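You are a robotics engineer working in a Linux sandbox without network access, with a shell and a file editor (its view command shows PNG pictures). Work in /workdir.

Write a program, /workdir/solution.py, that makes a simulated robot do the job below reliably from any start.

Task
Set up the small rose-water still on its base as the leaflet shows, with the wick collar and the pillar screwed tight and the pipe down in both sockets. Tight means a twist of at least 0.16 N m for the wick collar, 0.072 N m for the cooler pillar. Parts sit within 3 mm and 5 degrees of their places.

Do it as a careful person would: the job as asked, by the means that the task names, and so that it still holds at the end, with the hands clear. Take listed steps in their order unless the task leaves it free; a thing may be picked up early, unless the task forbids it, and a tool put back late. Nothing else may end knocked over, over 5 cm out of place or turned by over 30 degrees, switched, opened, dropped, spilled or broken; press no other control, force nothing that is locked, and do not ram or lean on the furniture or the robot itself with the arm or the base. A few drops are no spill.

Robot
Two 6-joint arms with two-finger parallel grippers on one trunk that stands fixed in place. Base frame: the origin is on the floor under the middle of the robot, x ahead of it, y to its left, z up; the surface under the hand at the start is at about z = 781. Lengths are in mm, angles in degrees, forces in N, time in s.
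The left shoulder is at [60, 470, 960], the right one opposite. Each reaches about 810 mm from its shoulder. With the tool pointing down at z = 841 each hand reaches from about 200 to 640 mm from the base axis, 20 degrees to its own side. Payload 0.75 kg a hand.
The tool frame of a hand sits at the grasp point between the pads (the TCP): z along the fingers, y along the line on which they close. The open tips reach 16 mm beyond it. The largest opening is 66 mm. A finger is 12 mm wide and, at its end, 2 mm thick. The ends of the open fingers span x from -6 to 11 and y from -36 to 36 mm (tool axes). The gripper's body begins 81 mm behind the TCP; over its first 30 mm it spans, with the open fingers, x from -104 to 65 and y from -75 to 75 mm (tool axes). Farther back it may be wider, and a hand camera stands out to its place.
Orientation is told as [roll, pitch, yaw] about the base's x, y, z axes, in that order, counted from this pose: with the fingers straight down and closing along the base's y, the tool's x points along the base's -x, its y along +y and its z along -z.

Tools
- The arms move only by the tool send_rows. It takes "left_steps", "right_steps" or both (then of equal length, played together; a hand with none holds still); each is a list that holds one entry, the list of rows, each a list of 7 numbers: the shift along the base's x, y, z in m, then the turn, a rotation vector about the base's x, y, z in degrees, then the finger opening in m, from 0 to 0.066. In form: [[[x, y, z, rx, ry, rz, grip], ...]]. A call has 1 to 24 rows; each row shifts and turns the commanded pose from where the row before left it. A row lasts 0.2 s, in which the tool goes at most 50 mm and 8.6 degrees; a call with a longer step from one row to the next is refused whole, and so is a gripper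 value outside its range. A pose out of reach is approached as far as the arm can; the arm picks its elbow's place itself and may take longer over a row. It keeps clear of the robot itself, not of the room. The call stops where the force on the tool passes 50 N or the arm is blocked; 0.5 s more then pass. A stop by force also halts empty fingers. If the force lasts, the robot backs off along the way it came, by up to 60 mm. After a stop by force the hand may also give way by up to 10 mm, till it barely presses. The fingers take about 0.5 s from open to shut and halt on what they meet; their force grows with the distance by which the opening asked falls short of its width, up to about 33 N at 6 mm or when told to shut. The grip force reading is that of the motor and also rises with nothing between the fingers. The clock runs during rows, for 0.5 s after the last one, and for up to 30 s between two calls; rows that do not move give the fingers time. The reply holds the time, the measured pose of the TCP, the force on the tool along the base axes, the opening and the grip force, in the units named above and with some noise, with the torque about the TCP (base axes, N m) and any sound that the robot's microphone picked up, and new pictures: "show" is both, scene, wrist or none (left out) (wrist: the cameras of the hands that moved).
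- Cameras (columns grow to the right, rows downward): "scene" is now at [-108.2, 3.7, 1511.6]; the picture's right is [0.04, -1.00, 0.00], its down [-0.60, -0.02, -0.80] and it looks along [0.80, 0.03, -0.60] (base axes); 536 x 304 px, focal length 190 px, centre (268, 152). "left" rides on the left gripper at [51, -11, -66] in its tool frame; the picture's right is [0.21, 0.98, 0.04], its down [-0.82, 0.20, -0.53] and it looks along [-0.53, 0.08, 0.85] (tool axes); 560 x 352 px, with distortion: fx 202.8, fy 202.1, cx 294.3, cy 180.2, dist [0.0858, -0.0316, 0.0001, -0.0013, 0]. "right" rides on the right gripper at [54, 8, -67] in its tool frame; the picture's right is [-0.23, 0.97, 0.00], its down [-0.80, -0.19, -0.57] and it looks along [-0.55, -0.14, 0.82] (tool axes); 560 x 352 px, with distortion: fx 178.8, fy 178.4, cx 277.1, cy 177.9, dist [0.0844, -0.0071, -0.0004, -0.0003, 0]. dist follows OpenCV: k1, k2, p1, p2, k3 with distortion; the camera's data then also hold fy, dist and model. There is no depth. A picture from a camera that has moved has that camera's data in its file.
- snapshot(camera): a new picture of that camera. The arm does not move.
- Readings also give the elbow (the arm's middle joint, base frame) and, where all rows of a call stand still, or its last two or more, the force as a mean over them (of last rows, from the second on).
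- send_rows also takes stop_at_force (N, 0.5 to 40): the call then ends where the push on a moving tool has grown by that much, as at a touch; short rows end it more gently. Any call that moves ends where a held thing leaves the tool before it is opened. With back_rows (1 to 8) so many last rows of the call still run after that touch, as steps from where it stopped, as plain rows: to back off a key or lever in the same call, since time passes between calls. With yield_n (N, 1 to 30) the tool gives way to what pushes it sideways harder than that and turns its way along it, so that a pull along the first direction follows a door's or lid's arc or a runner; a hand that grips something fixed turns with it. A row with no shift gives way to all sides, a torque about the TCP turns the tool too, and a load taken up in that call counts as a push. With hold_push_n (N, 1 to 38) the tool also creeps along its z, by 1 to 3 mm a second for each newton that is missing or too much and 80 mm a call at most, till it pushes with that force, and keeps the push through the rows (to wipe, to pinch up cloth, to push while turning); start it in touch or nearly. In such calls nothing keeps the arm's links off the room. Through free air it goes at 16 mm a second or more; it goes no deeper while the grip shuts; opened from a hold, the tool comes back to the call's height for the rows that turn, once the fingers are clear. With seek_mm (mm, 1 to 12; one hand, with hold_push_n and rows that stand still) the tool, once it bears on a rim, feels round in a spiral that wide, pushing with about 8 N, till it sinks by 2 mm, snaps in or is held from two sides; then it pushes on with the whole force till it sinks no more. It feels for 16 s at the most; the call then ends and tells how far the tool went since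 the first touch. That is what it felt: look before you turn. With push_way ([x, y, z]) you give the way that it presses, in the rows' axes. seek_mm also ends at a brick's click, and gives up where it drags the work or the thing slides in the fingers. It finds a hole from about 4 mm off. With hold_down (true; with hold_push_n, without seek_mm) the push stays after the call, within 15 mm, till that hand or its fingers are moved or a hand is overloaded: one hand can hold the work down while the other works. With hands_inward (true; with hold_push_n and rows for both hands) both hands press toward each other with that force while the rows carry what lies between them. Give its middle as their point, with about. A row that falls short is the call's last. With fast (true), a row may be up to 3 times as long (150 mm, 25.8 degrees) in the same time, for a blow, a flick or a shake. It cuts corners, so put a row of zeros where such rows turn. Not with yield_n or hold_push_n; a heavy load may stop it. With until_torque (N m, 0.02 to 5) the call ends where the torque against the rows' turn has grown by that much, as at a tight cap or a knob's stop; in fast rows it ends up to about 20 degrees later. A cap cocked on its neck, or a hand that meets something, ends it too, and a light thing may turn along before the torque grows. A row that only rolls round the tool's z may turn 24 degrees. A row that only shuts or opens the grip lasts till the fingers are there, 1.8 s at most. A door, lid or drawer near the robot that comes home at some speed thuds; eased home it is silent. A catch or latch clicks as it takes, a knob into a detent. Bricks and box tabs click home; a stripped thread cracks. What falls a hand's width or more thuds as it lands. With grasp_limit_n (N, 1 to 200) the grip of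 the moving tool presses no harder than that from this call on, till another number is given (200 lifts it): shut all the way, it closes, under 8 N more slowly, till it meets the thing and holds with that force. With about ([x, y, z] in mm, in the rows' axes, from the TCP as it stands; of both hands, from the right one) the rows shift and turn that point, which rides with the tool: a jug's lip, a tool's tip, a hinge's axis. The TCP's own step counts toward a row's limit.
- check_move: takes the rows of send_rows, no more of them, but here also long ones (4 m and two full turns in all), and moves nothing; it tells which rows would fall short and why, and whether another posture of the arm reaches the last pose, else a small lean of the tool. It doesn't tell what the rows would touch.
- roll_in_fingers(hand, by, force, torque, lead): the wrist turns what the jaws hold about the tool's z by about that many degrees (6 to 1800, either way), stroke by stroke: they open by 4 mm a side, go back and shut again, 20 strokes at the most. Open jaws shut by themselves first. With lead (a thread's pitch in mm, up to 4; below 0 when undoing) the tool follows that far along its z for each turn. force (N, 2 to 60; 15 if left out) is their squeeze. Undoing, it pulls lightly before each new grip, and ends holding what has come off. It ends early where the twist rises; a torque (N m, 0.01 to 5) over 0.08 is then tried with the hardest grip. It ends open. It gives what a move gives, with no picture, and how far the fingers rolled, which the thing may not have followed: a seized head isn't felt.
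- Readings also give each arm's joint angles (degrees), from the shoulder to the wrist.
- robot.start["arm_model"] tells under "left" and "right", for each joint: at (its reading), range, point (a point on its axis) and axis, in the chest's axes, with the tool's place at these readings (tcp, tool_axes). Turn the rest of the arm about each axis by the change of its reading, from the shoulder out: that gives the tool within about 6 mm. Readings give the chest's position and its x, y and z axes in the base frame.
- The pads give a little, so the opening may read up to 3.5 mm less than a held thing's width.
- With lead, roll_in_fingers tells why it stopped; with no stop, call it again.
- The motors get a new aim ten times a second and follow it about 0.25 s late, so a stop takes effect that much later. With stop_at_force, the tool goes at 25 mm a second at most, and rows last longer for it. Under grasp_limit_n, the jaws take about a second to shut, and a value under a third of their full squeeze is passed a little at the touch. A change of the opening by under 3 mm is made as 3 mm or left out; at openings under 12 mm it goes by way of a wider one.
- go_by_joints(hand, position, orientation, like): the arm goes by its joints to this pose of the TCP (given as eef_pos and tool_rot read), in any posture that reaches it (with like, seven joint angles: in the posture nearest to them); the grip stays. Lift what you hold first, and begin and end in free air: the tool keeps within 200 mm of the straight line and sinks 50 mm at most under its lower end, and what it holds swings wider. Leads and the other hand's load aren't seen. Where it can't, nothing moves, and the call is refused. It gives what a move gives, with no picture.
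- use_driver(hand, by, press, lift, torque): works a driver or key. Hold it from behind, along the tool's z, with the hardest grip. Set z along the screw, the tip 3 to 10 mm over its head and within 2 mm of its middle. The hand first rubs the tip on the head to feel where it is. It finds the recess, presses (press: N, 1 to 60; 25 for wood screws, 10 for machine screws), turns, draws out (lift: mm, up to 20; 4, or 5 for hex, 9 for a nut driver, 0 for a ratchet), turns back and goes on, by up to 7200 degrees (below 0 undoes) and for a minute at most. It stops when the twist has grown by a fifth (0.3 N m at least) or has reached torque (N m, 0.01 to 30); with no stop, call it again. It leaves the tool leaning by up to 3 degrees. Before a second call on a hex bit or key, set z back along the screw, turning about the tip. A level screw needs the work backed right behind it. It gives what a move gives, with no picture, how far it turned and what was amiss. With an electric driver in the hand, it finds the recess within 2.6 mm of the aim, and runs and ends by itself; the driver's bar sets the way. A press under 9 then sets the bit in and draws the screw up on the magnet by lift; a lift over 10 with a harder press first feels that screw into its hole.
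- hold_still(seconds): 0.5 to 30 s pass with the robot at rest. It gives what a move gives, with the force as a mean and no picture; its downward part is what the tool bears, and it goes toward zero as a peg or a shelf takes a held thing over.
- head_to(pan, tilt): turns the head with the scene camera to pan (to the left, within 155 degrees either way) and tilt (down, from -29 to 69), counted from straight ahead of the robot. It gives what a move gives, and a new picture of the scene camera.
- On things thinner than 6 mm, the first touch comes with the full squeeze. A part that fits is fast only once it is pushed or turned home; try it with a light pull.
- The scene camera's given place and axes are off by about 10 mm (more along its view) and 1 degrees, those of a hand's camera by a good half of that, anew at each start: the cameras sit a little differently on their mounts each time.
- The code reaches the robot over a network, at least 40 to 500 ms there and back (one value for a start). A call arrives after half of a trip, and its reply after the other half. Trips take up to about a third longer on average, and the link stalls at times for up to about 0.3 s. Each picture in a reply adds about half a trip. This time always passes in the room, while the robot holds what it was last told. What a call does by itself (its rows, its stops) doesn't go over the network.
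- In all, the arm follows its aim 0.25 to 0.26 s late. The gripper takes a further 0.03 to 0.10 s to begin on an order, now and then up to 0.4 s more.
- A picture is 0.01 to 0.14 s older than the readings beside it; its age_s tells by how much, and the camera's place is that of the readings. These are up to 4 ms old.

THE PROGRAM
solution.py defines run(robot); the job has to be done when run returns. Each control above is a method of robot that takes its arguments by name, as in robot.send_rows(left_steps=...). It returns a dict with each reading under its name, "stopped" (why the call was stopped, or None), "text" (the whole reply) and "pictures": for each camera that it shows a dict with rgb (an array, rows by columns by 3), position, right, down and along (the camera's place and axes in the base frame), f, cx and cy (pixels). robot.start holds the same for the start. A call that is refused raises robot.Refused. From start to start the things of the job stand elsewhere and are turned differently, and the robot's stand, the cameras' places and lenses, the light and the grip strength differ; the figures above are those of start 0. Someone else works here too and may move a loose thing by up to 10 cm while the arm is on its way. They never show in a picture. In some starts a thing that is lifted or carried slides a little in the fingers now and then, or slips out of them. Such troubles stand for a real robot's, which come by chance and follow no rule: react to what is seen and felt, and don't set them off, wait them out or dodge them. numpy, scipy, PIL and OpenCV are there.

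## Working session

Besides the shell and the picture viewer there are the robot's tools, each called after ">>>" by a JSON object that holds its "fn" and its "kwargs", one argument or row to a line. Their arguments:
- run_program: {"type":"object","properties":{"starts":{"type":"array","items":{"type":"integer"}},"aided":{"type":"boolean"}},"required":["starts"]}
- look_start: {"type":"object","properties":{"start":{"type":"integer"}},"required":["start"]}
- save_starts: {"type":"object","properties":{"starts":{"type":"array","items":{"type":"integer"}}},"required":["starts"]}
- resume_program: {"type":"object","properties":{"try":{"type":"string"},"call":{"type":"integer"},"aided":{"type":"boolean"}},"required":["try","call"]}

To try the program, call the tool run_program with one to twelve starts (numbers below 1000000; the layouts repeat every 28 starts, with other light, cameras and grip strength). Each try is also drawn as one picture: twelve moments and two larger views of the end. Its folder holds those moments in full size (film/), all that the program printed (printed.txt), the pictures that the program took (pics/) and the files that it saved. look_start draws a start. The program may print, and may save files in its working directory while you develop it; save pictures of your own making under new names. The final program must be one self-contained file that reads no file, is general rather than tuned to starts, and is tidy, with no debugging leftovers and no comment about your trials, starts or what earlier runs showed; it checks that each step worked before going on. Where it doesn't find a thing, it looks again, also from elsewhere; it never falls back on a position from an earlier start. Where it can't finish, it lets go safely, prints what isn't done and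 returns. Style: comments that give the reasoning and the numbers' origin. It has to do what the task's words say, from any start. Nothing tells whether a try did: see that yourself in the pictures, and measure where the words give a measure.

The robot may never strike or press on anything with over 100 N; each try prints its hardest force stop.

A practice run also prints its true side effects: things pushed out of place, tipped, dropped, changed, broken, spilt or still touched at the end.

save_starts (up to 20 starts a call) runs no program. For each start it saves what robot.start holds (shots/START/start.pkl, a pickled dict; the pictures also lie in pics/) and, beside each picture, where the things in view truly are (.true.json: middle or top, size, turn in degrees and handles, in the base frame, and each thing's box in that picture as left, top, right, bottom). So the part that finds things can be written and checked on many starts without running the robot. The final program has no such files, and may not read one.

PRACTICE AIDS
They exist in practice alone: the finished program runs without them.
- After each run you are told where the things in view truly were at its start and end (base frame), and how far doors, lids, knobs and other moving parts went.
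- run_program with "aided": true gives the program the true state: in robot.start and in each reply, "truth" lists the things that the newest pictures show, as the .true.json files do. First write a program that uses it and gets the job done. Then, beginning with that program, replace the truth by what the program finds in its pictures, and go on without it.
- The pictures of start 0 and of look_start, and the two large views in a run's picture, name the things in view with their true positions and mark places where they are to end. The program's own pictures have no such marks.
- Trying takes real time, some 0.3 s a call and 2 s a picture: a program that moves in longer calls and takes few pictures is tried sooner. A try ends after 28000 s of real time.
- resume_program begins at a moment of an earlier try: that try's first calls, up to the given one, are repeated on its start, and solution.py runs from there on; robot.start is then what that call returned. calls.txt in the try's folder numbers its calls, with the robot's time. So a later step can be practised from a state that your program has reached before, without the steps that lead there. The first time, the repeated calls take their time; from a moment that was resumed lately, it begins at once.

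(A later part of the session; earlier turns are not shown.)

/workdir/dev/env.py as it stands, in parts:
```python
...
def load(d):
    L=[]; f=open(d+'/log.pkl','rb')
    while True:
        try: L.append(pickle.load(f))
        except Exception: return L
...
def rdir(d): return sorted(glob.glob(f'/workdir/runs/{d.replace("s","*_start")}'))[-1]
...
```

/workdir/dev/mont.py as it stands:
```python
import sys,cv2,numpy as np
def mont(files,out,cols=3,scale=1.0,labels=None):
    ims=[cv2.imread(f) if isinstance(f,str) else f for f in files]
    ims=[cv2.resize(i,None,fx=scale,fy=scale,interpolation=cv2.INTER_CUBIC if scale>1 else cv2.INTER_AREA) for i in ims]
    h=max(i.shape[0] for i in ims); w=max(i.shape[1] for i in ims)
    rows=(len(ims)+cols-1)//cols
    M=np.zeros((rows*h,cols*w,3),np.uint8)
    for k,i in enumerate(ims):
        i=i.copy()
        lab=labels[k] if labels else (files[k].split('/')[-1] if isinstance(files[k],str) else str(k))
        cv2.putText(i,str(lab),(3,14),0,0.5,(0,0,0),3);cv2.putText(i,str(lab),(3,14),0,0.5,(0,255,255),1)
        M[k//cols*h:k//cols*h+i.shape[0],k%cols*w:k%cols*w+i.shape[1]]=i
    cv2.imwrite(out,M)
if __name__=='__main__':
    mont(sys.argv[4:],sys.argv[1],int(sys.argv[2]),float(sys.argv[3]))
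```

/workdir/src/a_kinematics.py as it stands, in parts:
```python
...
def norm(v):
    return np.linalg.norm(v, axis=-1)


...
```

```bash
cd /workdir && cat src/i_*.py src/j_*.py
```

```text
# ======================================================================================
# Handling the parts
# ======================================================================================

class Handler:
    def __init__(self, rig, scene):
        self.rig, self.scene, self.arms = rig, scene, list(rig.arms.values())

    def travel(self, arm, goal):
        """Go by a free way to a pose of the tool, or to a posture."""
        q = arm.joints_for(goal) if goal.ndim == 2 else goal
        if not np.isfinite(q).all():
            raise Failure(f"a move would leave the {arm.hand} arm's reach")
        if np.abs(q - arm.wanted).max() > 0.1:
            path = arm.sweep(Room(self.scene, arm).route(q), 0.7 if arm.load else 0.9)
            arm.trim *= 0.3
            arm.follow(path, PAD / 2 if goal.ndim == 2 else None, rest=1)
            if arm.adrift:
                arm.anchor(arm.aim)

    def park(self, arm):
        if not arm.load:
            self.travel(arm, PARKED)

    def check(self, thing, view):
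        """See a thing where this hand's camera has it, and make sure that it is still there."""
        before = thing.frame
        held = any(thing.goes_with(arm) for arm in self.arms)
        lean = 2.5 if held or before[2, 2] < 0.99 else 0.2
        yaw = 0 if thing.shape.round else 1.5
        spread = np.array([2, 2, 1.5, lean, lean, yaw])
        share, length = match(thing, [view], spread, spread * [5, 5, 3, 4, 4, 3], self.scene.others(thing),
                              axes=before[:3, :3])
        dbg("   check", thing.name, round(share, 2), round(length), difference(thing.frame, before).round(1))
        if share < (0.6 if held else 0.9) * SURE:
            thing.frame = before
            if length > 60:
                raise Failure(f"the {thing.name} is not where it was")

    def check_load(self, arm, view):
        """See how the load sits in the fingers. It can slide along the pads, and pivot between them."""
        thing, before = arm.load, arm.load.local
        pinch = transform(arm.hold, (PAD - 8 * UP)[None])[0] / thing.scale
        for reach in ([5, 1, 6, 3, 12, 3], [10, 2, 15, 8, 50, 8]):
            share, length = match(thing, [view], [1.0, 0.4, 1.0, 1, 2.5, 1], reach, self.scene.others(thing), pinch,
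                                  arm.tool[:3, :3])
            dbg("   inhand", thing.name, round(share, 2), round(length), difference(thing.local, before).round(1))
            if share > SURE:
                break
            thing.local = before

    def reach(self, arm, thing, hold, width, rise):
        """Put the open fingers round a thing."""
        arm.opening = min(width + SLACK + 6, FULL_OPENING)
        self.travel(arm, stand_off(thing.frame @ hold, rise=rise))
        view = self.rig.snapshot(arm.hand)
        if isinstance(thing.carrier, Thing):
            self.check(thing.root, view)
        self.check(thing, view)
        arm.opening = min(width + SLACK, FULL_OPENING)
        arm.glide(stand_off(thing.frame @ hold, 28, rise))
        self.check(thing, self.rig.snapshot(arm.hand))
        for distance in (16, 8, 3, 0, 0, 0):
            arm.glide(stand_off(thing.frame @ hold, distance, rise), 4)
            if norm(difference(arm.tool, thing.frame @ hold)[:3]) < 1.5:
                break
        dbg("   approach", difference(arm.tool, thing.frame @ hold).round(1), arm.reading("contact_force"))

    def shut(self, arm, thing, width, squeeze=200):
        arm.grip(0, grasp_limit_n=float(min(squeeze, 200)))
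        dbg("   grip", arm.gap, round(width, 1), arm.reading("grip_force"))
        if not 0.6 * width < arm.gap < width + 4:
            raise Failure(f"the fingers have missed the {thing.name}")

    def grasp(self, arm, thing, hold, width, rise=0.5):
        self.reach(arm, thing, hold, width, rise)
        self.shut(arm, thing, width)
        thing.ride_on(arm)
        thing.local[1, 3] -= (thing.local @ hold)[1, 3]       # the pads centre it
        arm.load, arm.load_width = thing, arm.gap

    def release(self, arm, rise=0.5):
        if arm.load:
            arm.glide(arm.tool, focus=None)        # a strained arm would spring as it lets go
            if arm.load.carrier is arm:
                arm.load.ride_on(None)
        arm.load = None
        arm.grip(max(arm.opening, arm.gap + SLACK * (arm.opening == 0)))
        arm.glide(stand_off(arm.tool, rise=rise), 6, focus=None)

    def fetch(self, thing, put):
        """Get the thing into a hand, in a hold for which put(holds, room) gives a low cost."""
        hands = plan_passage(self.scene, self.arms, thing, put)
        arm, hold, width = hands[0]
        self.park(arm.other)
        if not arm.load:
            lift = 40 + SEATS[thing.name].depth / 2 * (self.scene.misfit(thing.name)[0] < 10)
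            self.grasp(arm, thing, hold, width)
            arm.glide(moved(arm.tool, lift * UP), 5, focus=None)
            self.check_load(arm, self.rig.snapshot(arm.hand))
        for arm, hold, width in hands[1:]:
            giver = arm.other
            frame, _ = meeting_place(self.scene, thing, [(giver, giver.hold, giver.gap), (arm, hold, width)],
                                     allowed_lean(thing))
            self.carry(giver, frame)
            self.grasp(arm, thing, hold, width, rise=0)
            self.release(giver, rise=0)
            self.park(giver)
            self.check_load(arm, self.rig.snapshot(arm.hand))
        return arm

    def carry(self, arm, frame):
        self.travel(arm, frame @ arm.hold)
        self.check_load(arm, self.rig.snapshot(arm.hand))

    def sight_seat(self, arm):
        """One picture shows both the load and its seat, so the arm's own errors drop out."""
        scene, name, view = self.scene, arm.load.name, self.rig.snapshot(arm.hand)
        self.check_load(arm, view)
        parent = scene.things[SEATS[name].parent]
        self.check(parent.root, view)
        for bearer in (scene.things["head"], scene.things["drum"]) if name == "pipe" else (parent,):
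            if bearer is not parent.root:
                before = bearer.frame  # dbg
                fit(bearer, [view], [1, 1, 0.3, 0, 0, 0, 0], scene.others(bearer))
                dbg("   bearer", bearer.name, difference(bearer.frame, before).round(1))

    def lower(self, arm, seat, depth, axis):
        """Line the load up just above the mouth of its seat and let it down. Returns how high it stays."""
        thing, lead = arm.load, self.scene.scale * SEATS[arm.load.name].lead
        focus = transform(thing.local, lead[None])[0]

        def go_to(height):
            arm.glide(moved(seat, height * axis) @ arm.hold, 2.5, focus=focus)

        def off():
            """How far the load is beside the seat's axis, and how high along it."""
            shift = (thing.frame - seat)[:3] @ [*lead, 1]
            return norm(np.cross(shift, axis)), shift @ axis

        for height in (8, 5, 3.5, 2.5, 2, 2, 1.5, 1.5):
            go_to(min(depth + height, off()[1]))
            dbg("   above", height, np.round(np.subtract(off(), [0, depth]), 1), angle_between(thing.frame[:3, 2], seat[:3, 2]).round(1), arm.reading("contact_force"))
            if off()[1] < depth + 3.5 and off()[0] < 0.7:
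                break
        truth(self, arm)  # dbg
        # The trim adds up what each step falls short, so a hindered load is pressed by some 4 N more each time.
        trim, stalls = arm.trim, 0
        for _ in range(60):
            before = off()[1]
            go_to(before - (1.5 if stalls else np.clip(before / 3, 2, 2.5 if before > depth - 3 else 6)))
            stalls = stalls + 1 if before - off()[1] < 0.5 else 0
            dbg("   down", np.round(off(), 1), arm.reading("contact_force"))
            if before < 2.5 or off()[1] < 0.5 or stalls > (1 if arm.reading("contact_force")[2] > 9 else 5):
                break
        arm.trim = trim
        return off()[1]

    def insert(self, arm, bearing):
        """Put the load into its seat, turned by `bearing`; a screwed part goes as far as the start of its thread."""
        scene, thing, seat = self.scene, arm.load, SEATS[arm.load.name]
        depth = scene.scale * (seat.depth - seat.thread)

        def above(height, aside=(0, 0)):
            return scene.seat(thing.name) @ pose([*aside, scene.scale * seat.thread + height], about(2, bearing))

        mouth = above(depth) @ pose(scene.scale * seat.lead)
        self.travel(arm, vantage(scene, arm, above(depth + 45) @ arm.hold, mouth))
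        self.sight_seat(arm)
        self.travel(arm, above(depth + 35) @ arm.hold)
        for aside in ((0, 0), (0, 0), (1.2, 0), (-0.6, 1), (-0.6, -1)):
            for _ in range(3):
                goal = above(depth + 14) @ arm.hold
                arm.glide(goal, 7)
                self.sight_seat(arm)
                if norm(difference(above(depth + 14) @ arm.hold, goal)) < 4:
                    break
            # A part that is well in slides the rest of the way when it is let go.
            if self.lower(arm, above(0, aside), depth, above(0)[:3, 2]) < max(3.0, depth - 8):
                return
        raise Failure(f"the {thing.name} does not go into its seat")

    def verify(self, thing, view):
        """See that a part which has been let go stands in its seat. Returns its height over that."""
        scene, seat = self.scene, SEATS[thing.name]
        height = np.clip(scene.misfit(thing.name)[1], 0, seat.thread)
        thing.ride_on(scene.things[seat.parent])
        thing.frame = scene.seat(thing.name) @ pose(height * UP)
        self.check(thing.root, view)
        yaw = 0 if thing.shape.round else 2
        spread = [0.3, 0.3, 2, 1, 1, 0] if seat.thread else [1, 1, 1, 1.5, 1.5, yaw]
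        share, length = match(thing, [view], spread, [4, 4, 10, 8, 8, 3 * yaw], scene.others(thing), seat.lead,
                              thing.frame[:3, :3])
        dbg("   verify", thing.name, round(share, 2), round(length), np.round(scene.misfit(thing.name), 1))
        truth(self, None, thing)  # dbg
        if not scene.settle(thing.name) or (share < 0.7 * SURE and length > 60):
            thing.ride_on(None)
            raise Failure(f"the {thing.name} does not sit right")
        return scene.misfit(thing.name)[1]

    def place(self, thing):
        """Bring a part to its seat from wherever it is. Returns the hand, which still holds it."""
        seat, lift = self.scene.seat(thing.name), self.scene.scale * SEATS[thing.name].depth + 45
        bearings = np.arange(0.0, 360, 5) if thing.shape.round else np.zeros(1)
        if (thing.name not in HOLE_DEPTHS and not thing.carrier and norm(thing.middle[:2] - BETWEEN) > 150
                and min(direct_cost(self.scene, arm, thing, hold_for(seat, lift)) for arm in self.arms) > RELAY):
            self.relay(thing)
        for _ in range(3):       # if the part has turned in the fingers, it may have to change hands again
            arm = self.fetch(thing, hold_for(seat, lift))
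            costs = tool_costs(Room(self.scene, arm), seat @ pose(rot=about(2, bearings)) @ arm.hold, arm.gap, lift)
            if np.isfinite(costs).any():
                self.insert(arm, bearings[costs.argmin()])
                return arm
        raise Failure(f"the {thing.name} cannot be brought over its seat")

    def twist(self, arm, thing, angle):
        """Turn the hand clockwise about a part, following its thread down. Returns the torque against it at the end."""
        frame = thing.frame
        start = inverse(frame) @ true_tool(arm.hand, arm.errors, arm.wanted)
        angles = np.linspace(0, -angle, int(angle / 8) + 2)[1:]
        arm.follow(arm.joints_for(frame @ swung(start, angles, SEATS[thing.name].pitch)), None)
        lever = (arm.tool[:3, 3] - frame[:3, 3]) / 1000
        return (arm.reading("ft_torque") + np.cross(lever, arm.reading("contact_force"))) @ frame[:3, 2]

    def swing_back(self, arm, thing, hold, width, first, last):
        """Open the fingers and bring them round a part from one angle to another."""
        arm.opening = width + SLACK
        angles = np.r_[first, first, np.linspace(first, last, int(abs(last - first) / 8) + 2)]
        arm.follow(arm.joints_for(thing.frame @ swung(hold, angles)), None)
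        if thing.root.name == "base":       # it slides easily
            fit(thing.root, [self.rig.snapshot(arm.hand)], [2, 2, 0, 0, 0, 1.5, 0], self.scene.others(thing.root))
        goal = thing.frame @ swung(hold, last)
        for _ in range(4):
            arm.glide(goal)
            if norm(difference(arm.tool, goal)[:3] @ thing.frame[:3, :3] * [1, 1, 0.5]) < 1.3:
                break

    def set_down(self, arm):
        """Put the load on a free spot."""
        frames, costs = resting_places(self.scene, arm.load)
        costs += tool_costs(Room(self.scene, arm), frames @ arm.hold, arm.gap, 45)
        if not np.isfinite(costs).any():
            raise Failure(f"there is no room to set the {arm.load.name} down")
        self.carry(arm, moved(frames[costs.argmin()], 45 * UP))
        self.lower(arm, frames[costs.argmin()], 10, UP)
        self.release(arm)

    def relay(self, thing):
        """Stand a part upright where both hands reach it."""
        frames, costs = resting_places(self.scene, thing)
        self.set_down(self.fetch(thing, hold_for(frames[costs.argmin()], 45)))
# ======================================================================================
# The job
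# ======================================================================================

# Postures high over the table from which a hand's camera sees its half of it. They turn every joint, so
# that the calibration can tell the joints' errors apart, and they keep the two arms clear of each other.
SURVEY = np.array([[39, 24, 55, 18, 108, 85], [4, -26, 121, 36, 70, 49], [-12, -21, 129, 52, 67, 20],
                   [68, -24, 126, -38, 69, 116], [63, 10, 96, -50, 73, 91], [64, -8, 97, -17, 83, 36],
                   [58, -2, 101, -27, 63, 30], [35, 40, 30, -3, 111, -19], [-3, 27, 58, -1, 111, -94],
                   [-18, 0, 100, 20, 68, -104], [-10, -25, 110, 10, 85, -20]], float)
TRIES = 6       # for each step


class Job(Handler):
    def __init__(self, robot):
        super().__init__(Rig(robot), Scene())
        self.turned, self.tight = {}, set()      # degrees by screwed part, and those that are tight
        self.burner_tried = False

    def explore(self):
        """Look over the table with both hands, calibrate the arms from those pictures, and find the things."""
        views = []
        for attempt in range(3):
            for q in SURVEY + attempt * np.array([-3, -2, -2, 0, 0, 15]):
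                self.rig.play({arm: arm.aims(arm.sweep(q)) for arm in self.arms}, rest=1, show="wrist")
                views += self.rig.views()
            self.rig.call("head_to", pan=0, tilt=48)
            errors, landmarks, sightings = calibrate(views + self.rig.views())
            keep(self, views, errors, landmarks, sightings)  # dbg
            for arm in self.arms:
                arm.errors = errors[arm.hand]
                arm.anchor(PARKED)
            try:
                self.scene.explore(views, landmarks)
                return
            except Failure as failure:
                print(f"Looking again: {failure}.")
        raise Failure("the kit is not to be seen")

    def take_stock(self):
        """Look over the table anew with the empty hands, and find whatever is not where it was thought to be."""
        scene, views = self.scene, []
        for arm in (arm for arm in self.arms if not arm.load):
            arm.opening = FULL_OPENING
            postures = SURVEY + RANDOM.uniform(-1, 1, SURVEY.shape) * [8, 3, 3, 8, 5, 25]
            for q in postures[Room(scene, arm).clearance(postures, tool_balls(FULL_OPENING), 40) > 35]:
                with suppress(Failure):
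                    self.travel(arm, q)
                    views.append(self.rig.snapshot(arm.hand))
            self.park(arm)
        scene.review(views, self.arms)

    def recover(self, set_down):
        """After a mishap: draw the hands back, and put their loads down if asked."""
        for arm in self.arms:
            if arm.load and not arm.still_holds and arm.load.carrier is arm:
                arm.load.ride_on(None)
                self.scene.lost.add(arm.load)
            if arm.load and arm.load.carrier is not arm:
                arm.load = None
        for arm in sorted(self.arms, key=lambda arm: bool(arm.load)):
            if np.abs(arm.q - PARKED).max() < 5:
                continue
            with suppress(Failure):
                if arm.load:
                    arm.glide(moved(arm.tool, 40 * UP), 5, focus=None)
                    self.check_load(arm, self.rig.snapshot(arm.hand))
                else:
                    self.release(arm, 0 if arm.other.load else 0.5)
            if arm.load and set_down:
                self.set_down(arm)
            self.park(arm)

    @property
    def burner_holder(self):
        """The hand that has the burner by the side of its tank, if any."""
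        return next((arm for arm in self.arms if arm.load is self.scene.things["burner"] and arm.hold[2, 2] > 0), None)

    def hold_up_burner(self, holder):
        """The burner spins freely in its well, and two hands have no room there. So it is held up for the screwing."""
        burner = self.scene.things["burner"]
        holder = self.burner_holder or self.fetch(burner, hold_like(holder, 50, 105))
        axial = pose((33 * burner.scale + 18) * UP, about(2, heading(holder.hold[:3, 2])) @ TOOL_DOWN)
        hands = [(holder.other, tool, 30) for tool in swung(axial, np.array([90.0, 180, -90]))]
        self.carry(holder, meeting_place(self.scene, burner, [(holder, holder.hold, holder.gap), *hands], 30)[0])
        return holder

    def seat_collar(self):
        scene, collar, burner = self.scene, self.scene.things["collar"], self.scene.things["burner"]
        holder = self.burner_holder
        for arm in (arm for arm in self.arms if arm.load and not holder):
            self.set_down(arm)
        costs = {arm: 0 if arm.load is collar else direct_cost(scene, arm, collar, hold_like(arm, 29, 0, 100))
                 for arm in self.arms}
        if holder and costs[holder.other] > RELAY:
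            self.seat("burner")
        # The hand that screws is also the one that lifts the burner out and puts it back.
        arm = holder.other if holder else min(self.arms, key=lambda arm: min(costs[arm], RELAY) + direct_cost(
            scene, arm, burner, hold_like(arm, 29, 0, 400)))
        if costs[arm] > RELAY:
            self.relay(collar)
        if not arm.load:
            self.hold_up_burner(arm.other)
        self.fetch(collar, hold_like(arm, 29, 0))
        tools = self.scene.seat("collar") @ swung(moved(arm.hold, 5 * UP), BEARINGS)
        prices, spans = best_stroke(tool_costs(Room(self.scene, arm), tools, arm.gap, rise=0))
        if not np.isfinite(prices).any():
            raise Failure("the collar cannot be brought over the burner")
        self.insert(arm, BEARINGS[prices.argmin()])
        # The first stroke is made before letting go, so that the thread holds the collar.
        collar.ride_on(burner)
        self.twist(arm, collar, spans[prices.argmin()])
        self.turned["collar"] = spans[prices.argmin()]
        self.release(arm, rise=0)
        return arm

    def seat(self, name):
        thing = self.scene.things[name]
        if thing in self.scene.lost:
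            raise Failure(f"the {name} is nowhere to be seen")
        self.turned[name] = 0
        self.tight.discard(name)
        if name == "collar":
            arm = self.seat_collar()
        else:
            for arm in (arm for arm in self.arms if arm.load not in (None, thing)):
                self.set_down(arm)
            arm = self.place(thing)
            self.release(arm)
        self.verify(thing, self.rig.snapshot(arm.hand))
        self.burner_tried = True

    def tighten(self, name):
        """Screw a part down stroke by stroke, till the twist that is asked for shows twice. The pads slip soon
        after that, and so they spare the thread."""
        thing, seat = self.scene.things[name], SEATS[name]
        arms, rise = self.arms, 0.5
        if name == "collar":
            arms, rise = [(self.burner_holder or self.hold_up_burner(None)).other], 0
        arm, hold, width, span = plan_strokes(self.scene, arms, thing, rise)
        self.park(arm.other)
        self.reach(arm, thing, hold, width, rise)
        # The torque reading holds the joints' friction. A stroke with open fingers, and the early strokes, tell how much.
        idle, firm, squeeze = [self.twist(arm, thing, span)], 0, 22.0
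        due = 360 * seat.thread / seat.pitch
        last = max(1.5 * due, self.turned[name] + due / 2)
        while firm < 2 and self.turned[name] < last:
            # Near the seat the strokes begin later, but all end in the same posture, with the same friction.
            angle = np.clip(due + 60 - self.turned[name], min(70, span), span)
            self.swing_back(arm, thing, hold, width, -span, angle - span)
            self.shut(arm, thing, width, squeeze)
            torque = self.twist(arm, thing, angle)
            sunk = min(angle, max(due - self.turned[name], 0)) * seat.pitch / 360
            thing.frame = thing.frame @ pose(-sunk * UP)
            self.turned[name] += angle
            dbg("   stroke", round(self.turned[name]), round(torque, 3), round(torque - np.median(idle), 3), squeeze)
            truth(self, arm, thing)  # dbg
            # The reading scatters by 0.03 N m. Twice that is asked on top while the fingers have force to spare.
            if torque - np.median(idle) > seat.torque + 0.06 * (squeeze < 45):
                firm += self.turned[name] > 0.7 * due
            elif self.turned[name] < 0.8 * due:
                idle.append(torque)
            else:
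                firm, squeeze = 0, squeeze + 6 * (self.turned[name] > due)
        self.release(arm, rise)
        height = self.verify(thing, self.rig.snapshot(arm.hand))
        if firm < 2 or height > 2.5:
            raise Failure(f"the {name} has not come down tight")
        self.tight.add(name)

    def open_steps(self):
        """What is still to do, in the leaflet's order."""
        steps = []
        for name, seat in SEATS.items():
            if not self.scene.things or not self.scene.seated(name):
                steps.append((self.seat, name))
            if seat.thread and name not in self.tight:
                steps.append((self.tighten, name))
        if self.burner_tried:       # it is out of its well while the collar is screwed on
            steps.sort(key=lambda step: step[1] != "collar")
        return steps

    def work(self):
        self.explore()
        failures, troubled = Counter(), False
        while steps := self.open_steps():
            step, name = steps[0]
            try:
                mark(self, "recover" if troubled else step.__name__, name)  # dbg
                if troubled:
                    self.recover(set_down=failures[name] > 2 or all(arm.load for arm in self.arms))
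                    self.take_stock()
                else:
                    step(name)
                troubled = False
            except Failure as failure:
                failures[name] += 1
                dbg("FAIL", name, failure, self.rig.robot.n)
                if failures[name] >= TRIES:
                    raise
                print(f"Starting over with the {name}: {failure}.")
                troubled = True


def run(robot):
    robot = Rec(robot)  # dbg
    job = Job(robot)
    try:
        job.work()
        for arm in job.arms:
            job.park(arm)
        print("The still is set up.")
    except Failure as failure:
        with suppress(Failure):
            if job.scene.front is not None:
                job.recover(set_down=True)
        print(f"Stopped: {failure}. Not done: "
              + (", ".join(f"{step.__name__} the {name}" for step, name in job.open_steps()) or "park the arms") + ".")
    report(job)  # dbg
```

```bash
cd /workdir && cat dev/rec.py dev/summ.py dev/pics.py dev/env.py; ls dev runs | tr '\n' ' '
```

```text
# ---- dev only: recorder
import pickle, time, sys, os, glob
np.set_printoptions(linewidth=200, suppress=True, precision=2)
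exec(open('/workdir/dev/tr.py').read())
class Rec:
    def __init__(s, robot):
        s.r = robot; s.start = robot.start; s.Refused = robot.Refused
        s.f = open('log.pkl', 'wb'); s.n = 0; s.put('start', {}, robot.start)
        s.truth = {}; s.see(robot.start)
    def see(s, r):
        for t in r.get('truth') or []: s.truth[t['name']] = t
        if 'ound' in r.get('text', ''):
            for l in r['text'].split('\n'):
                if 'sound' in l.lower(): dbg('SOUND', s.n, l[:150])
    def put(s, name, a, r):
        pickle.dump((name, a, r), s.f); s.f.flush()
    def __getattr__(s, name):
        def f(**a):
            r = getattr(s.r, name)(**a); s.n += 1; s.put(name, a, r); s.see(r); return r
        return f
_dbg = open('dbg.txt', 'w')
def dbg(*a): print(*a, file=_dbg, flush=True)
def keep(job, views, errors, landmarks, sightings):
    pickle.dump((errors, landmarks, sightings, [v.frame for v in views]), open('cal2.pkl', 'wb')); dbg('sightings', sightings.astype(int))
def truth(job, arm, thing=None):
    T = job.rig.robot.truth
    if not T: return
    thing = thing or arm.load
    if arm and (arm.load or job.turned[thing.name] > 1000 or job.turned[thing.name] < 300): job.rig.call('snapshot', camera=arm.hand)
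    dbg('     TRUE', job.rig.robot.n, true_off(thing.name, T))
def mark(job, what, name):
    pickle.dump(pack(job), open(f'st_{job.rig.robot.n:04d}.pkl', 'wb')); dbg('==', what, name, 'call', job.rig.robot.n, 't', job.rig.reply['time_s'])
def report(job):
    mark(job, 'end', ''); r = job.rig.robot
    if r.truth:
        r.snapshot(camera='scene')
        for n in SEATS: dbg('FINAL', true_off(n, r.truth))
def _explore(job, plain=Job.explore):
    r = job.rig.robot
    if r.start['time_s'] < 1: return plain(job)
    for f in sorted(glob.glob('/workdir/runs/*/st_*.pkl'))[::-1]:
        S = pickle.load(open(f, 'rb'))
        if abs(S['t'] - r.start['time_s']) < 20 and all(norm(np.array(S['p'][h]) - r.start[h + '_eef_pos']) < 8 for h in HANDS) and S['start'] == os.getcwd().split('start')[-1]: break
    else: raise Exception('no state')
    dbg('resumed', f); unpack(job, S); r.n = int(f[-8:-4]); r.truth = {**S['truth'], **r.truth} if r.truth or 'truth' in r.start else {}
    for a in job.arms: job.rig.snapshot(a.hand)
Job.explore = _explore
"""anomalies of a run: python3 summ.py 033"""
import sys,glob,re,numpy as np
num=lambda l:[float(x) for x in re.findall(r'-?\d+\.?\d*',l)]
for d in sorted(glob.glob(f'/workdir/runs/{sys.argv[1]}_start*'),key=lambda d:int(d.split('start')[-1])):
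    if len(sys.argv)>2 and d.split('start')[-1] not in sys.argv[2:]: continue
    L=[re.sub(r' +',' ',l.strip()) for l in open(d+'/dbg.txt')]; out=[]; step=''; low=0; strokes=[]; shown=None
    def add(x):
        global shown
        if shown!=step: out.append(f'\n  [{step}]'); shown=step
        out.append(x)
    for i,l in enumerate(L):
        w=l.split(); v=num(l)
        if w[0]=='==':
            if low>1: add(f'{low} descents;')
            if strokes: add('strokes '+' '.join(f'{a[0]:.0f}:{a[2]:.2f}' for a in strokes[-3:])+f' sq{strokes[-1][3]:.0f} n{len(strokes)};')
            step=' '.join(w[1:-4])+'@'+w[-3]; low=0; strokes=[]; t=w[-1]
        elif w[0]=='FAIL' or w[0]=='SOUND': add(l[:130]+';')
        elif w[0]=='check' and ((v[0]<.42 and v[1]>60) or np.linalg.norm(v[2:5])>5 or np.linalg.norm(v[5:])>6): add(l+';')
        elif w[0]=='inhand' and (v[0]<.38 or np.linalg.norm(v[2:5])>5 or np.linalg.norm(v[5:])>6): add(l+';')
        elif w[0]=='approach' and np.linalg.norm(v[:3])>2: add(l+';')
        elif w[0]=='verify' and (v[0]<.4 or v[2]>2.5 or v[4]>4 or (v[3]>2.5 and w[1] not in('collar','pillar'))): add(l+';')
        elif w[0]=='review' and (v[0]<.4 and v[1]>150 or np.linalg.norm(v[2:5])>6): add(l+';')
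        elif w[0]=='down' and not L[i-1].startswith('down'): low+=1
        elif w[0]=='stroke': strokes.append(v)
        elif w[0]=='FINAL' and (not v or (abs(v[0])>1.5 if w[1]=='collar' else np.linalg.norm(v[:3])>2.6 or v[4]>3)): add(l.split(' base')[0]+';')
    print(d.split('/')[-1],step,t,' '.join(out))
from env import *
ims=[];lab=[]
for a in sys.argv[2:]:
    r0,k=a.split(':'); r=sorted(glob.glob(f'/workdir/runs/{r0.replace("s","*_start")}'))[-1]; L=load(r)
    for p in k.split(','):
        if p[0]=='f':
            i=cv2.imread(glob.glob(f'{r}/film/{int(p[1:]):02d}_*.png')[0]); ims.append(cv2.resize(i,None,fx=352/i.shape[0],fy=352/i.shape[0])); lab.append(r0+':'+p)
        else:
            lo,hi=map(int,(p.split('-')*2)[:2])
            for i in range(lo,min(hi+1,len(L))):
                for n,pc in L[i][2].get('pictures',{}).items():
                    im=np.asarray(pc['rgb'],np.uint8)[...,::-1]; ims.append(np.ascontiguousarray(im if n=='scene' else im[::-1,::-1])); lab.append(f'{r0}:{i}{n[0]}')
if sys.argv[1]=='c': mont([i[130:330,170:390] for i in ims],'/workdir/dev/m1.png',min(4,len(ims)),1.8,lab)
else: mont(ims,'/workdir/dev/m1.png',min(3,len(ims)),float(sys.argv[1]),lab)
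import sys,glob,pickle,time,json,os
sys.path.insert(0,'/workdir/dev')
for _f in sorted(glob.glob('/workdir/src/*.py')): exec(compile(open(_f).read(),_f,'exec'))
from mont import mont
np.set_printoptions(linewidth=200,suppress=True,precision=2)
def load(d):
    L=[]; f=open(d+'/log.pkl','rb')
    while True:
        try: L.append(pickle.load(f))
        except Exception: return L
def truths(L):
    T={}
    for _,_,r in L:
        for t in r.get('truth') or []: T[t['name']]=t
    return T
def dbg(*a): print(*a)
def mkview(n,r,errs,state=None):
    if state is not None: r=dict(state,pictures=r['pictures'])
    v=View(n,r)
    if n in HANDS: v.tool,v.frame=v.placed(errs[n])
    return v
def plane(v,o,ex,ey,xr,yr,z=4,grid=10):
    X,Y=np.meshgrid(np.arange(xr[0],xr[1],1/z),np.arange(yr[1],yr[0],-1/z))
    im=cv2.remap(v.rgb[...,::-1],v.pixels(o+X[...,None]*ex+Y[...,None]*ey).astype(np.float32),None,cv2.INTER_CUBIC)
    if grid:
        for x in range(int(np.ceil(xr[0]/grid))*grid,int(xr[1]),grid):
            for y in range(int(np.ceil(yr[0]/grid))*grid,int(yr[1]),grid):
                c=(int((x-xr[0])*z),int((yr[1]-y)*z)); cv2.drawMarker(im,c,(255,255,0) if x and y else (0,0,255),0,9 if x%50==0 and y%50==0 else 3)
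    return im
exec(open('/workdir/dev/tr.py').read())
def overlay(v,ts,half,z,others=(),c=None):
    ts=ts if isinstance(ts,list) else [ts]
    c=ts[0].middle if c is None else c; d=unit(c-v.eye); ex=unit(np.cross(d,UP)); ey=np.cross(ex,d); im=plane(v,c,ex,ey,(-half,half),(-half,half),z,0)
    for k,t in enumerate(ts):
        p=t.at(visible_outline(t,v,[o for o in [*ts,*others] if o is not t])[0])-v.eye; p=p[p@d>1]; p=p*(norm(c-v.eye)/(p@d))[:,None]
        for x,y in zip(p@ex,p@ey): cv2.circle(im,(int((x+half)*z*4),int((half-y)*z*4)),3,[(255,255,0),(0,255,0),(255,0,255)][k%3],-1,cv2.LINE_AA,2)
    return im
def survey_of(d):
    """calibrated survey views of a run (cached), with its truth"""
    d=sorted(glob.glob(f'/workdir/runs/{d.replace("s","*_start")}'))[-1]; L=load(d); T=truths(L[:13]); views=[]
    for name,a,r in L[1:13]: views+=[View(n,r) for n in r['pictures']]
    if not os.path.exists(d+'/cal2.pkl'):
        r=calibrate(views); pickle.dump((*r,[v.frame for v in views]),open(d+'/cal2.pkl','wb'))
    errs,marks,cnt,fr=pickle.load(open(d+'/cal2.pkl','rb'))
    for v,f in zip(views,fr):
        v.frame=f
        if v.name in HANDS: v.tool=v.placed(errs[v.name])[0]
    return [v for v in views if v.name in HANDS],errs,T,marks,cnt
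def rdir(d): return sorted(glob.glob(f'/workdir/runs/{d.replace("s","*_start")}'))[-1]
def state(d,n=None):
    d=rdir(d); f=sorted(glob.glob(d+'/st_*.pkl'))[-1] if n is None else f'{d}/st_{n:04d}.pkl'; S=pickle.load(open(f,'rb'))
    class Rb: start=S['reply']; truth=S['truth']
    job=Job(Rb); unpack(job,S); return job
dev: F10.pkl __pycache__ an6.py build.py cal2.py calcheck.py cam0.py dbg3.py design.py det0.py det1.py env.py feas.py feas2.py feas3.py fit2.py fitkin.py fitshape.py kin0.py lag.py m1.png m2.png mock.py mont.py o1.txt o2.txt pics.py plot.py rec.py sfm0.py sh3.py stiff.py summ.py tab.py tab.txt tr.py x1.py x10.py x11.py x12.py x2.py x3.py x4.py x5.py x6.py x7.py x8.py x9.py xl.py  runs: 002_start1 004_start0 005_start1 005_start13 005_start3 005_start8 006_start0 006_start1 006_start7 007_start0 007_start1 007_start2 007_start3 007_start4 007_start7 008_start7 009_start27 009_start7 010_start7 011_start7 012_start0 012_start7 013_start0 013_start7 014_start0 014_start7 015_start7 016_start7 017_start7 018_start7 019_start10 019_start7 020_start7 021_start10 022_start10 022_start7 023_start7 024_start7 025_start7 026_start7 027_start7 028_start7 029_start7 030_start7 031_start0 031_start1 031_start3 031_start4 032_start0 033_start1 033_start13 033_start18 033_start3 033_start4 033_start9 034_start1 034_start13 034_start18 034_start3 034_start4 034_start9 
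```

```bash
cd /workdir && python3 dev/summ.py 034 1; grep -n "pipe" runs/034_start{1,4,9,18}/dbg.txt | grep -E "verify|TRUE" | cut -c1-260
```

```text
034_start1 end@1031 1635.3 
  [seat burner@14] check burner 0.04 618 [0.1 0.1 0.1 0. 0. 0. ]; FAIL burner the burner is not where it was 17; 
  [recover burner@17] review burner 0.06 2032 [-0.7 1. -0.4 -0.1 -0.1 -0. ]; 
  [seat collar@97] approach [-0.1 -0.6 -2.1 0.3 0.1 -0.2] [-6.9, 3.3, -1.4]; 
  [tighten collar@158] strokes 1450:0.12 1520:0.27 1590:0.26 sq46 n10; 
  [seat head@378] approach [-0.7 0.2 -2. 0. 0.3 0.1] [-1.8, 2.0, 1.9]; 
  [seat pillar@409] 2 descents; 
  [tighten pillar@456] strokes 1536:0.04 1606:0.23 1676:0.15 sq28 n16; 
  [seat bottle@568] 4 descents; 
  [seat drum@682] check base 0.39 1201 [ 0.4 -0.4 -1.4 0. -0. 0.5]; check base 0.39 1734 [-0.1 0.5 0.6 0. 0.1 0. ]; 
  [seat pipe@722] verify pipe 0.59 312 [ 0.9 -6.2 6.4]; FAIL pipe the pipe does not sit right 752; 
  [recover pipe@752] review ring 0.3 11193 [ 1.1 -0.5 1.6 0.1 -0.3 -0. ]; review pot 0.23 9571 [ 3.2 -0.4 2. 0.1 -2.3 -0. ]; review basket 0.21 4220 [ 1.9 3.9 -7.6 -14.3 8.8 -0.4]; review head 0.13 3753 [-1.1 -0.8 1. 0.5 0.5 -0. ]; 
  [seat pot@801] FAIL pot the pot is nowhere to be seen 801; 
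  [recover pot@801] review burner 0.24 1104 [-1.8 0.7 -0.2 0.4 -0.5 -0. ]; review collar 0.2 690 [-1.9 0.4 -0.8 0.1 -0.1 -0. ]; 
  [seat pot@847] FAIL pot the pot is nowhere to be seen 847; 
  [recover pot@847] review burner 0.15 1062 [ 0.2 -1.2 -0.7 0.2 -0.4 -0. ]; review collar 0.15 679 [ 0. -1.1 -0.3 0. -0.2 -0. ]; 
  [seat pot@893] FAIL pot the pot is nowhere to be seen 893; 
  [recover pot@893] review burner 0.12 1139 [-0.9 -0.4 -1.7 -0. -0.3 -0. ]; review collar 0.12 676 [-0.2 -0.7 -1. -0.2 -0.2 0. ]; 
  [seat pot@939] FAIL pot the pot is nowhere to be seen 939; 
  [recover pot@939] review burner 0.1 665 [-0.4 -0.9 -0.1 0.2 -0.2 -0. ]; review collar 0.11 459 [-0.4 -0.5 -0.1 -0. -0.1 -0. ]; 
  [seat pot@985] FAIL pot the pot is nowhere to be seen 985; 
  [recover pot@985] review burner 0.11 795 [-0.8 -0.7 -0.5 0.3 -0.2 -0. ]; review collar 0.13 573 [-0.5 -1. -0.6 -0.1 -0.1 0. ]; 
  [seat pot@1031] FAIL pot the pot is nowhere to be seen 1031; 
  [end@1031] FINAL pot [-5.8 -0.9 1.9] yaw -11 tilt 55; FINAL basket [-25.9 -5.2 -8.8] yaw 124 tilt 55; FINAL head [ 26.7 -212.7 -940.6] yaw 168 tilt 120; FINAL pipe [ -2.8 0.2 -11. ] yaw -2 tilt 8;
runs/034_start1/dbg.txt:543:     TRUE 745 pipe [-0.6  0.5 15. ] yaw -1 tilt 1 base 509,-38,-73
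runs/034_start1/dbg.txt:548:   verify pipe 0.59 312 [ 0.9 -6.2  6.4]
runs/034_start1/dbg.txt:549:     TRUE 752 pipe [ -2.8   0.2 -11. ] yaw -2 tilt 8 base 509,-38,-73
runs/034_start4/dbg.txt:483:     TRUE 677 pipe [ 0.7  0.8 14.9] yaw 0 tilt 2 base 478,-94,-89
runs/034_start4/dbg.txt:494:   verify pipe 0.51 435 [ 3.5 -3.7  8.5]
runs/034_start4/dbg.txt:495:     TRUE 690 pipe [ 1.6 -1.2 -0.1] yaw 0 tilt 1 base 478,-94,-89
runs/034_start9/dbg.txt:502:     TRUE 715 pipe [-1.6  0.8 16.3] yaw 1 tilt 1 base 584,1,-73
runs/034_start9/dbg.txt:515:   verify pipe 0.68 315 [3.3 1.5 6.2]
runs/034_start9/dbg.txt:516:     TRUE 730 pipe [ 0.9 -1.   0.3] yaw -2 tilt 2 base 584,1,-73
runs/034_start18/dbg.txt:571:     TRUE 1022 pipe [ 1.8 -1.  12.8] yaw -1 tilt 1 base 398,-99,147
runs/034_start18/dbg.txt:583:   verify pipe 0.57 322 [ 3.9 -6.1  8.3]
runs/034_start18/dbg.txt:584:     TRUE 1036 pipe [ 0.7 -2.9 -0.2] yaw -1 tilt 2 base 398,-99,147
runs/034_start18/dbg.txt:618:     TRUE 1102 pipe [ 2.9 -6.3 16.8] yaw -1 tilt 7 base 398,-99,147
runs/034_start18/dbg.txt:633:     TRUE 1115 pipe [ 2.6 -4.  16.8] yaw -1 tilt 6 base 398,-99,147
runs/034_start18/dbg.txt:656:     TRUE 1135 pipe [ 5.1 -2.4 16.8] yaw -3 tilt 4 base 398,-99,147
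runs/034_start18/dbg.txt:682:     TRUE 1157 pipe [-3.2 -4.2 17.8] yaw -2 tilt 6 base 398,-99,147
runs/034_start18/dbg.txt:694:   verify pipe 0.24 354 [ 2.3 -0.9  9.6]
runs/034_start18/dbg.txt:695:     TRUE 1171 pipe [ -38.1  -46.  -209.2] yaw -140 tilt 87 base 398,-99,147
```

```bash
cd /workdir && cat dev/tr.py; sed -n 520,560p runs/034_start1/dbg.txt | cut -c1-200; sed -n 465,500p runs/034_start4/dbg.txt | cut -c1-200; cd dev; python3 pics.py 0.9 034s1:743-756
```

```text
TN={'base':'still base','burner':'spirit burner','collar':'wick collar','ring':'stove ring','pot':'still pot','basket':'petal basket','head':'onion head','pillar':'cooler pillar','bottle':'receiver bottle','funnel':'drip funnel','drum':'cooler drum','pipe':'swan neck pipe'}
TN2={**TN,'lamp':'spirit burner'}
def tthing(n,T):
    t=T[TN[n]]; s=T['still base']['size'][0]/318; Rz=about(2,t['yaw'])
    if t['tilt']>20: Rz=Rz@about(0,t['tilt'])
    return Thing(n,pose(np.array(t['centre'])-s*Rz@SHAPES[n].middle,Rz),s)
def true_off(n,T):
    p=SEATS[n].parent if n=='collar' else 'base'
    if TN[n] not in T or TN[p] not in T: return n+' ?'
    t,b=T[TN[n]],T[TN[p]]; s=T['still base']['size'][0]/318
    if n=='collar':
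        return f"{n} dist-seat {norm(np.subtract(t['centre'],b['centre']))-s*(26.3+12.75-17.5):.1f} yaw {wrap(t['yaw']-b['yaw']):.0f} tilt {t['tilt']:.0f}/{b['tilt']:.0f}"
    at=np.zeros(3); k=n
    while k!='base': at+=SEATS[k].place; k=SEATS[k].parent
    B=tthing('base',T); B.frame=moved(B.frame,2*UP); d=(np.array(t['centre'])-B.at(at+SHAPES[n].middle))@B.frame[:3,:3]
    return f"{n} {d.round(1)} yaw {wrap(t['yaw']-b['yaw']):.0f} tilt {t['tilt']:.0f} base {b['centre'][0]:.0f},{b['centre'][1]:.0f},{b['yaw']:.0f}"
def pack(job):
    rig,sc=job.rig,job.scene; nm=lambda c: c and (c.name if isinstance(c,Thing) else c.hand)
    S=dict(t=rig.reply['time_s'],p={h:rig.reply[h+'_eef_pos'] for h in HANDS},start=os.getcwd().split('start')[-1],truth=rig.robot.truth,reply={k:v for k,v in rig.reply.items() if k!='pictures'},
      scene={k:v for k,v in sc.__dict__.items() if k not in('things','lost','boards')},things={n:(t.frame,t.scale,nm(t.carrier)) for n,t in sc.things.items()},lost=[t.name for t in sc.lost],boards=[(b.frame,b.half) for b in sc.boards],
      job={k:v for k,v in job.__dict__.items() if k not in('rig','scene','arms')},rng=RANDOM.bit_generator.state)
    for h,a in rig.arms.items(): S[h]={k:(nm(v) if k=='load' else v) for k,v in a.__dict__.items() if k not in('rig','view')}
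    return S
def unpack(job,S):
    rig,sc=job.rig,job.scene; sc.__dict__.update(S['scene']); job.__dict__.update(S['job']); sc.things={n:Thing(n,*v[:2]) for n,v in S['things'].items()}
    sc.lost={sc.things[n] for n in S['lost']}; sc.boards=[Slab(*b) for b in S['boards']]; RANDOM.bit_generator.state=S['rng']
    for h,a in rig.arms.items(): a.__dict__.update(S[h]); a.load=sc.things.get(a.load)
    for n,t in sc.things.items(): t.ride_on({**sc.things,**rig.arms}.get(S['things'][n][2]))
     TRUE 722 drum [-0.3 -1.1 -0.5] yaw -1 tilt 2 base 509,-38,-73
== seat pipe call 722 t 1028.8
pipe 2.6 [('right', 17, 38)]
   check pipe 0.64 351 [-0.2 -0.7 -0.4  0.  -0.   0.1]
   check pipe 0.66 388 [-0.3 -0.3  1.2  0.  -0.   0.3]
   approach [-0.2  0.5 -0.2 -0.4  0.1 -0. ] [-10.8, -0.6, 2.3]
   grip 16.7 16.9 33.1
   inhand pipe 0.58 210 [-0.9 -0.  -0.   0.  -0.3  0.1]
   vantage [  1. -38.  18.] 0.7 1.0
   inhand pipe 0.65 208 [-0.3 -0.  -0.5  0.1  0.3  0.4]
   check base 0.46 1480 [-1.1 -1.1 -0.2  0.   0.  -0.2]
   bearer head [ 0.2 -0.3 -0.  -0.  -0.  -0. ]
   bearer drum [-0.  0. -0.  0. -0.  0.]
   inhand pipe 0.65 204 [ 0.   0.1 -0.5 -0.   0.2  0.1]
   check base 0.46 1407 [-0.2  0.1  0.2 -0.  -0.  -0.2]
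   bearer head [ 0.2 -0.4 -0.  -0.  -0.   0. ]
   bearer drum [-0. -0.  0. -0.  0. -0.]
   above 8 [0.7 7.9] 0.3 [16.6, 13.8, 5.3]
   above 5 [0.8 6.3] 0.3 [16.4, 10.9, 3.5]
   above 3.5 [1.  4.2] 0.2 [12.3, 9.6, 4.4]
   above 2.5 [1.1 4. ] 0.2 [1.3, 0.9, -2.7]
   above 2 [0.4 3.6] 0.3 [5.9, 4.0, 4.9]
   above 2 [0.5 0.9] 0.3 [-1.7, -1.5, 0.5]
     TRUE 745 pipe [-0.6  0.5 15. ] yaw -1 tilt 1 base 509,-38,-73
   down [ 0.7 13.4] [2.5, 2.8, 4.8]
   down [0.6 5.4] [4.6, 3.2, 4.6]
   down [0.9 0.2] [18.2, 13.1, 3.5]
   check base 0.45 1610 [-0.6 -0.3 -0.1 -0.  -0.  -0.5]
   verify pipe 0.59 312 [ 0.9 -6.2  6.4]
     TRUE 752 pipe [ -2.8   0.2 -11. ] yaw -2 tilt 8 base 509,-38,-73
FAIL pipe the pipe does not sit right 752
== recover pipe call 752 t 1063.4
   review base 0.59 36744 [ 0.9  0.4  1.4 -0.  -0.   1. ]
   review burner 0.0 0 [ 0. -0.  0. -0.  0.  0.]
   review collar 0.0 0 [-0.  0.  0.  0. -0. -0.]
   review ring 0.3 11193 [ 1.1 -0.5  1.6  0.1 -0.3 -0. ]
   review pot 0.23 9571 [ 3.2 -0.4  2.   0.1 -2.3 -0. ]
   review basket 0.21 4220 [  1.9   3.9  -7.6 -14.3   8.8  -0.4]
   review head 0.13 3753 [-1.1 -0.8  1.   0.5  0.5 -0. ]
   review pillar 0.56 6304 [-0.1  0.7 -0.4  0.8  0.3  0. ]
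   review bottle 0.59 5042 [ 0.8 -0.2 -0.7 -0.5 -0.2 -0. ]
   check pipe 0.74 449 [ 0.  -0.1  0.1 -0.   0.  -0. ]
   approach [-0.7 -0.3 -1.1  0.1  0.2  0.2] [3.5, -3.3, 3.5]
   grip 16.8 17.1 33.5
   inhand pipe 0.59 247 [ 0.5  0.7 -0.3 -0.4 -0.   0.5]
   vantage [-0. 44.  4.] 0.5 1.0
   inhand pipe 0.64 251 [-0.3  0.5  0.8 -0.3 -0.5  0.1]
   check base 0.67 1698 [ 0.5  0.8 -0.7 -0.1 -0.1 -1.2]
   bearer head [-0. -0. -0.  0. -0. -0.]
   bearer drum [-0.2 -0.  -0.  -0.  -0.  -0. ]
   inhand pipe 0.66 256 [-0.3  0.   0.2  0.   0.1 -0.1]
   check base 0.7 1775 [ 0.5  0.1 -0.  -0.1 -0.1 -0.2]
   bearer head [ 0.  0.  0. -0.  0.  0.]
   bearer drum [ 0.  -0.2 -0.  -0.  -0.  -0. ]
   above 8 [1.9 8.7] 0.4 [17.6, -21.4, 5.8]
   above 5 [1.  8.6] 0.2 [13.8, -19.0, 5.1]
   above 3.5 [ 2.2 -0.1] 0.6 [11.4, -14.4, 4.1]
   above 2.5 [ 1.  -1.1] 0.6 [17.3, -21.2, 4.7]
   above 2 [ 0.1 -0.1] 0.5 [15.8, -21.1, 3.8]
     TRUE 677 pipe [ 0.7  0.8 14.9] yaw 0 tilt 2 base 478,-94,-89
   down [ 1.  12.8] [15.2, -20.4, 4.8]
   down [ 0.4 11.8] [10.0, -12.7, 0.3]
   down [ 0.6 12.6] [-3.6, 4.2, 0.9]
   down [ 0.9 12.7] [-15.7, 19.8, -5.9]
   down [ 1.5 11.7] [5.4, -8.4, 5.8]
   down [0.8 7.5] [5.0, -6.3, 3.5]
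   down [1.1 3.4] [7.3, -10.9, 7.5]
   down [1.9 1.7] [8.9, -13.5, 9.9]
   down [1.6 1.8] [-2.6, 3.7, 1.9]
   check base 0.57 1790 [ 0.1  0.   0.2  0.  -0.  -0.1]
   verify pipe 0.51 435 [ 3.5 -3.7  8.5]
     TRUE 690 pipe [ 1.6 -1.2 -0.1] yaw 0 tilt 1 base 478,-94,-89
FAIL pipe the pipe does not sit right 690
== recover pipe call 690 t 1038.1
   review base 0.67 32788 [-0.7 -0.2  0.2 -0.   0.   0.2]
   review burner 0.0 0 [ 0. -0.  0. -0. -0.  0.]
   review collar 0.0 0 [ 0.  0.  0. -0. -0. -0.]
```

View /workdir/dev/m1.png

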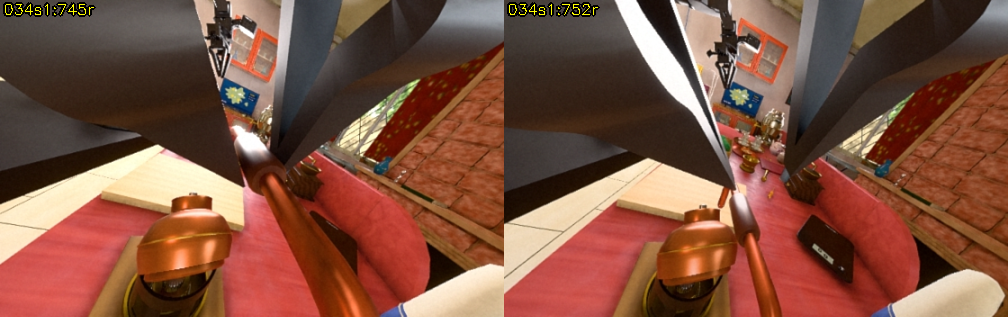

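```bash
cd /workdir/dev; python3 pics.py 0.9 034s1:700-740; python3 - <<'E'
from env import *
L=load(rdir('034s1'))
last={}
for i in range(400,760):
    for t in L[i][2].get('truth') or []:
        if t['name'] in('still pot','onion head','stove ring'):
            k=(tuple(np.round(t['centre'])),round(t['tilt']))
            if t['name'] not in last or norm(np.subtract(k[0],last[t['name']][0]))>1.5 or abs(k[1]-last[t['name']][1])>1: print(i,t['name'],k); last[t['name']]=k
E
```

```text
400 stove ring ((np.float64(488.0), np.float64(35.0), np.float64(836.0)), 0)
400 still pot ((np.float64(488.0), np.float64(34.0), np.float64(903.0)), 0)
400 onion head ((np.float64(488.0), np.float64(33.0), np.float64(986.0)), 1)
401 onion head ((np.float64(489.0), np.float64(32.0), np.float64(985.0)), 1)
402 onion head ((np.float64(488.0), np.float64(33.0), np.float64(979.0)), 1)
404 onion head ((np.float64(489.0), np.float64(32.0), np.float64(977.0)), 1)
405 onion head ((np.float64(488.0), np.float64(33.0), np.float64(974.0)), 1)
477 stove ring ((np.float64(488.0), np.float64(33.0), np.float64(836.0)), 0)
508 still pot ((np.float64(489.0), np.float64(32.0), np.float64(903.0)), 0)
509 stove ring ((np.float64(489.0), np.float64(31.0), np.float64(836.0)), 0)
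509 still pot ((np.float64(486.0), np.float64(37.0), np.float64(905.0)), 55)
509 onion head ((np.float64(293.0), np.float64(-59.0), np.float64(33.0)), 120)
530 stove ring ((np.float64(489.0), np.float64(29.0), np.float64(836.0)), 0)
530 still pot ((np.float64(486.0), np.float64(35.0), np.float64(905.0)), 55)
```

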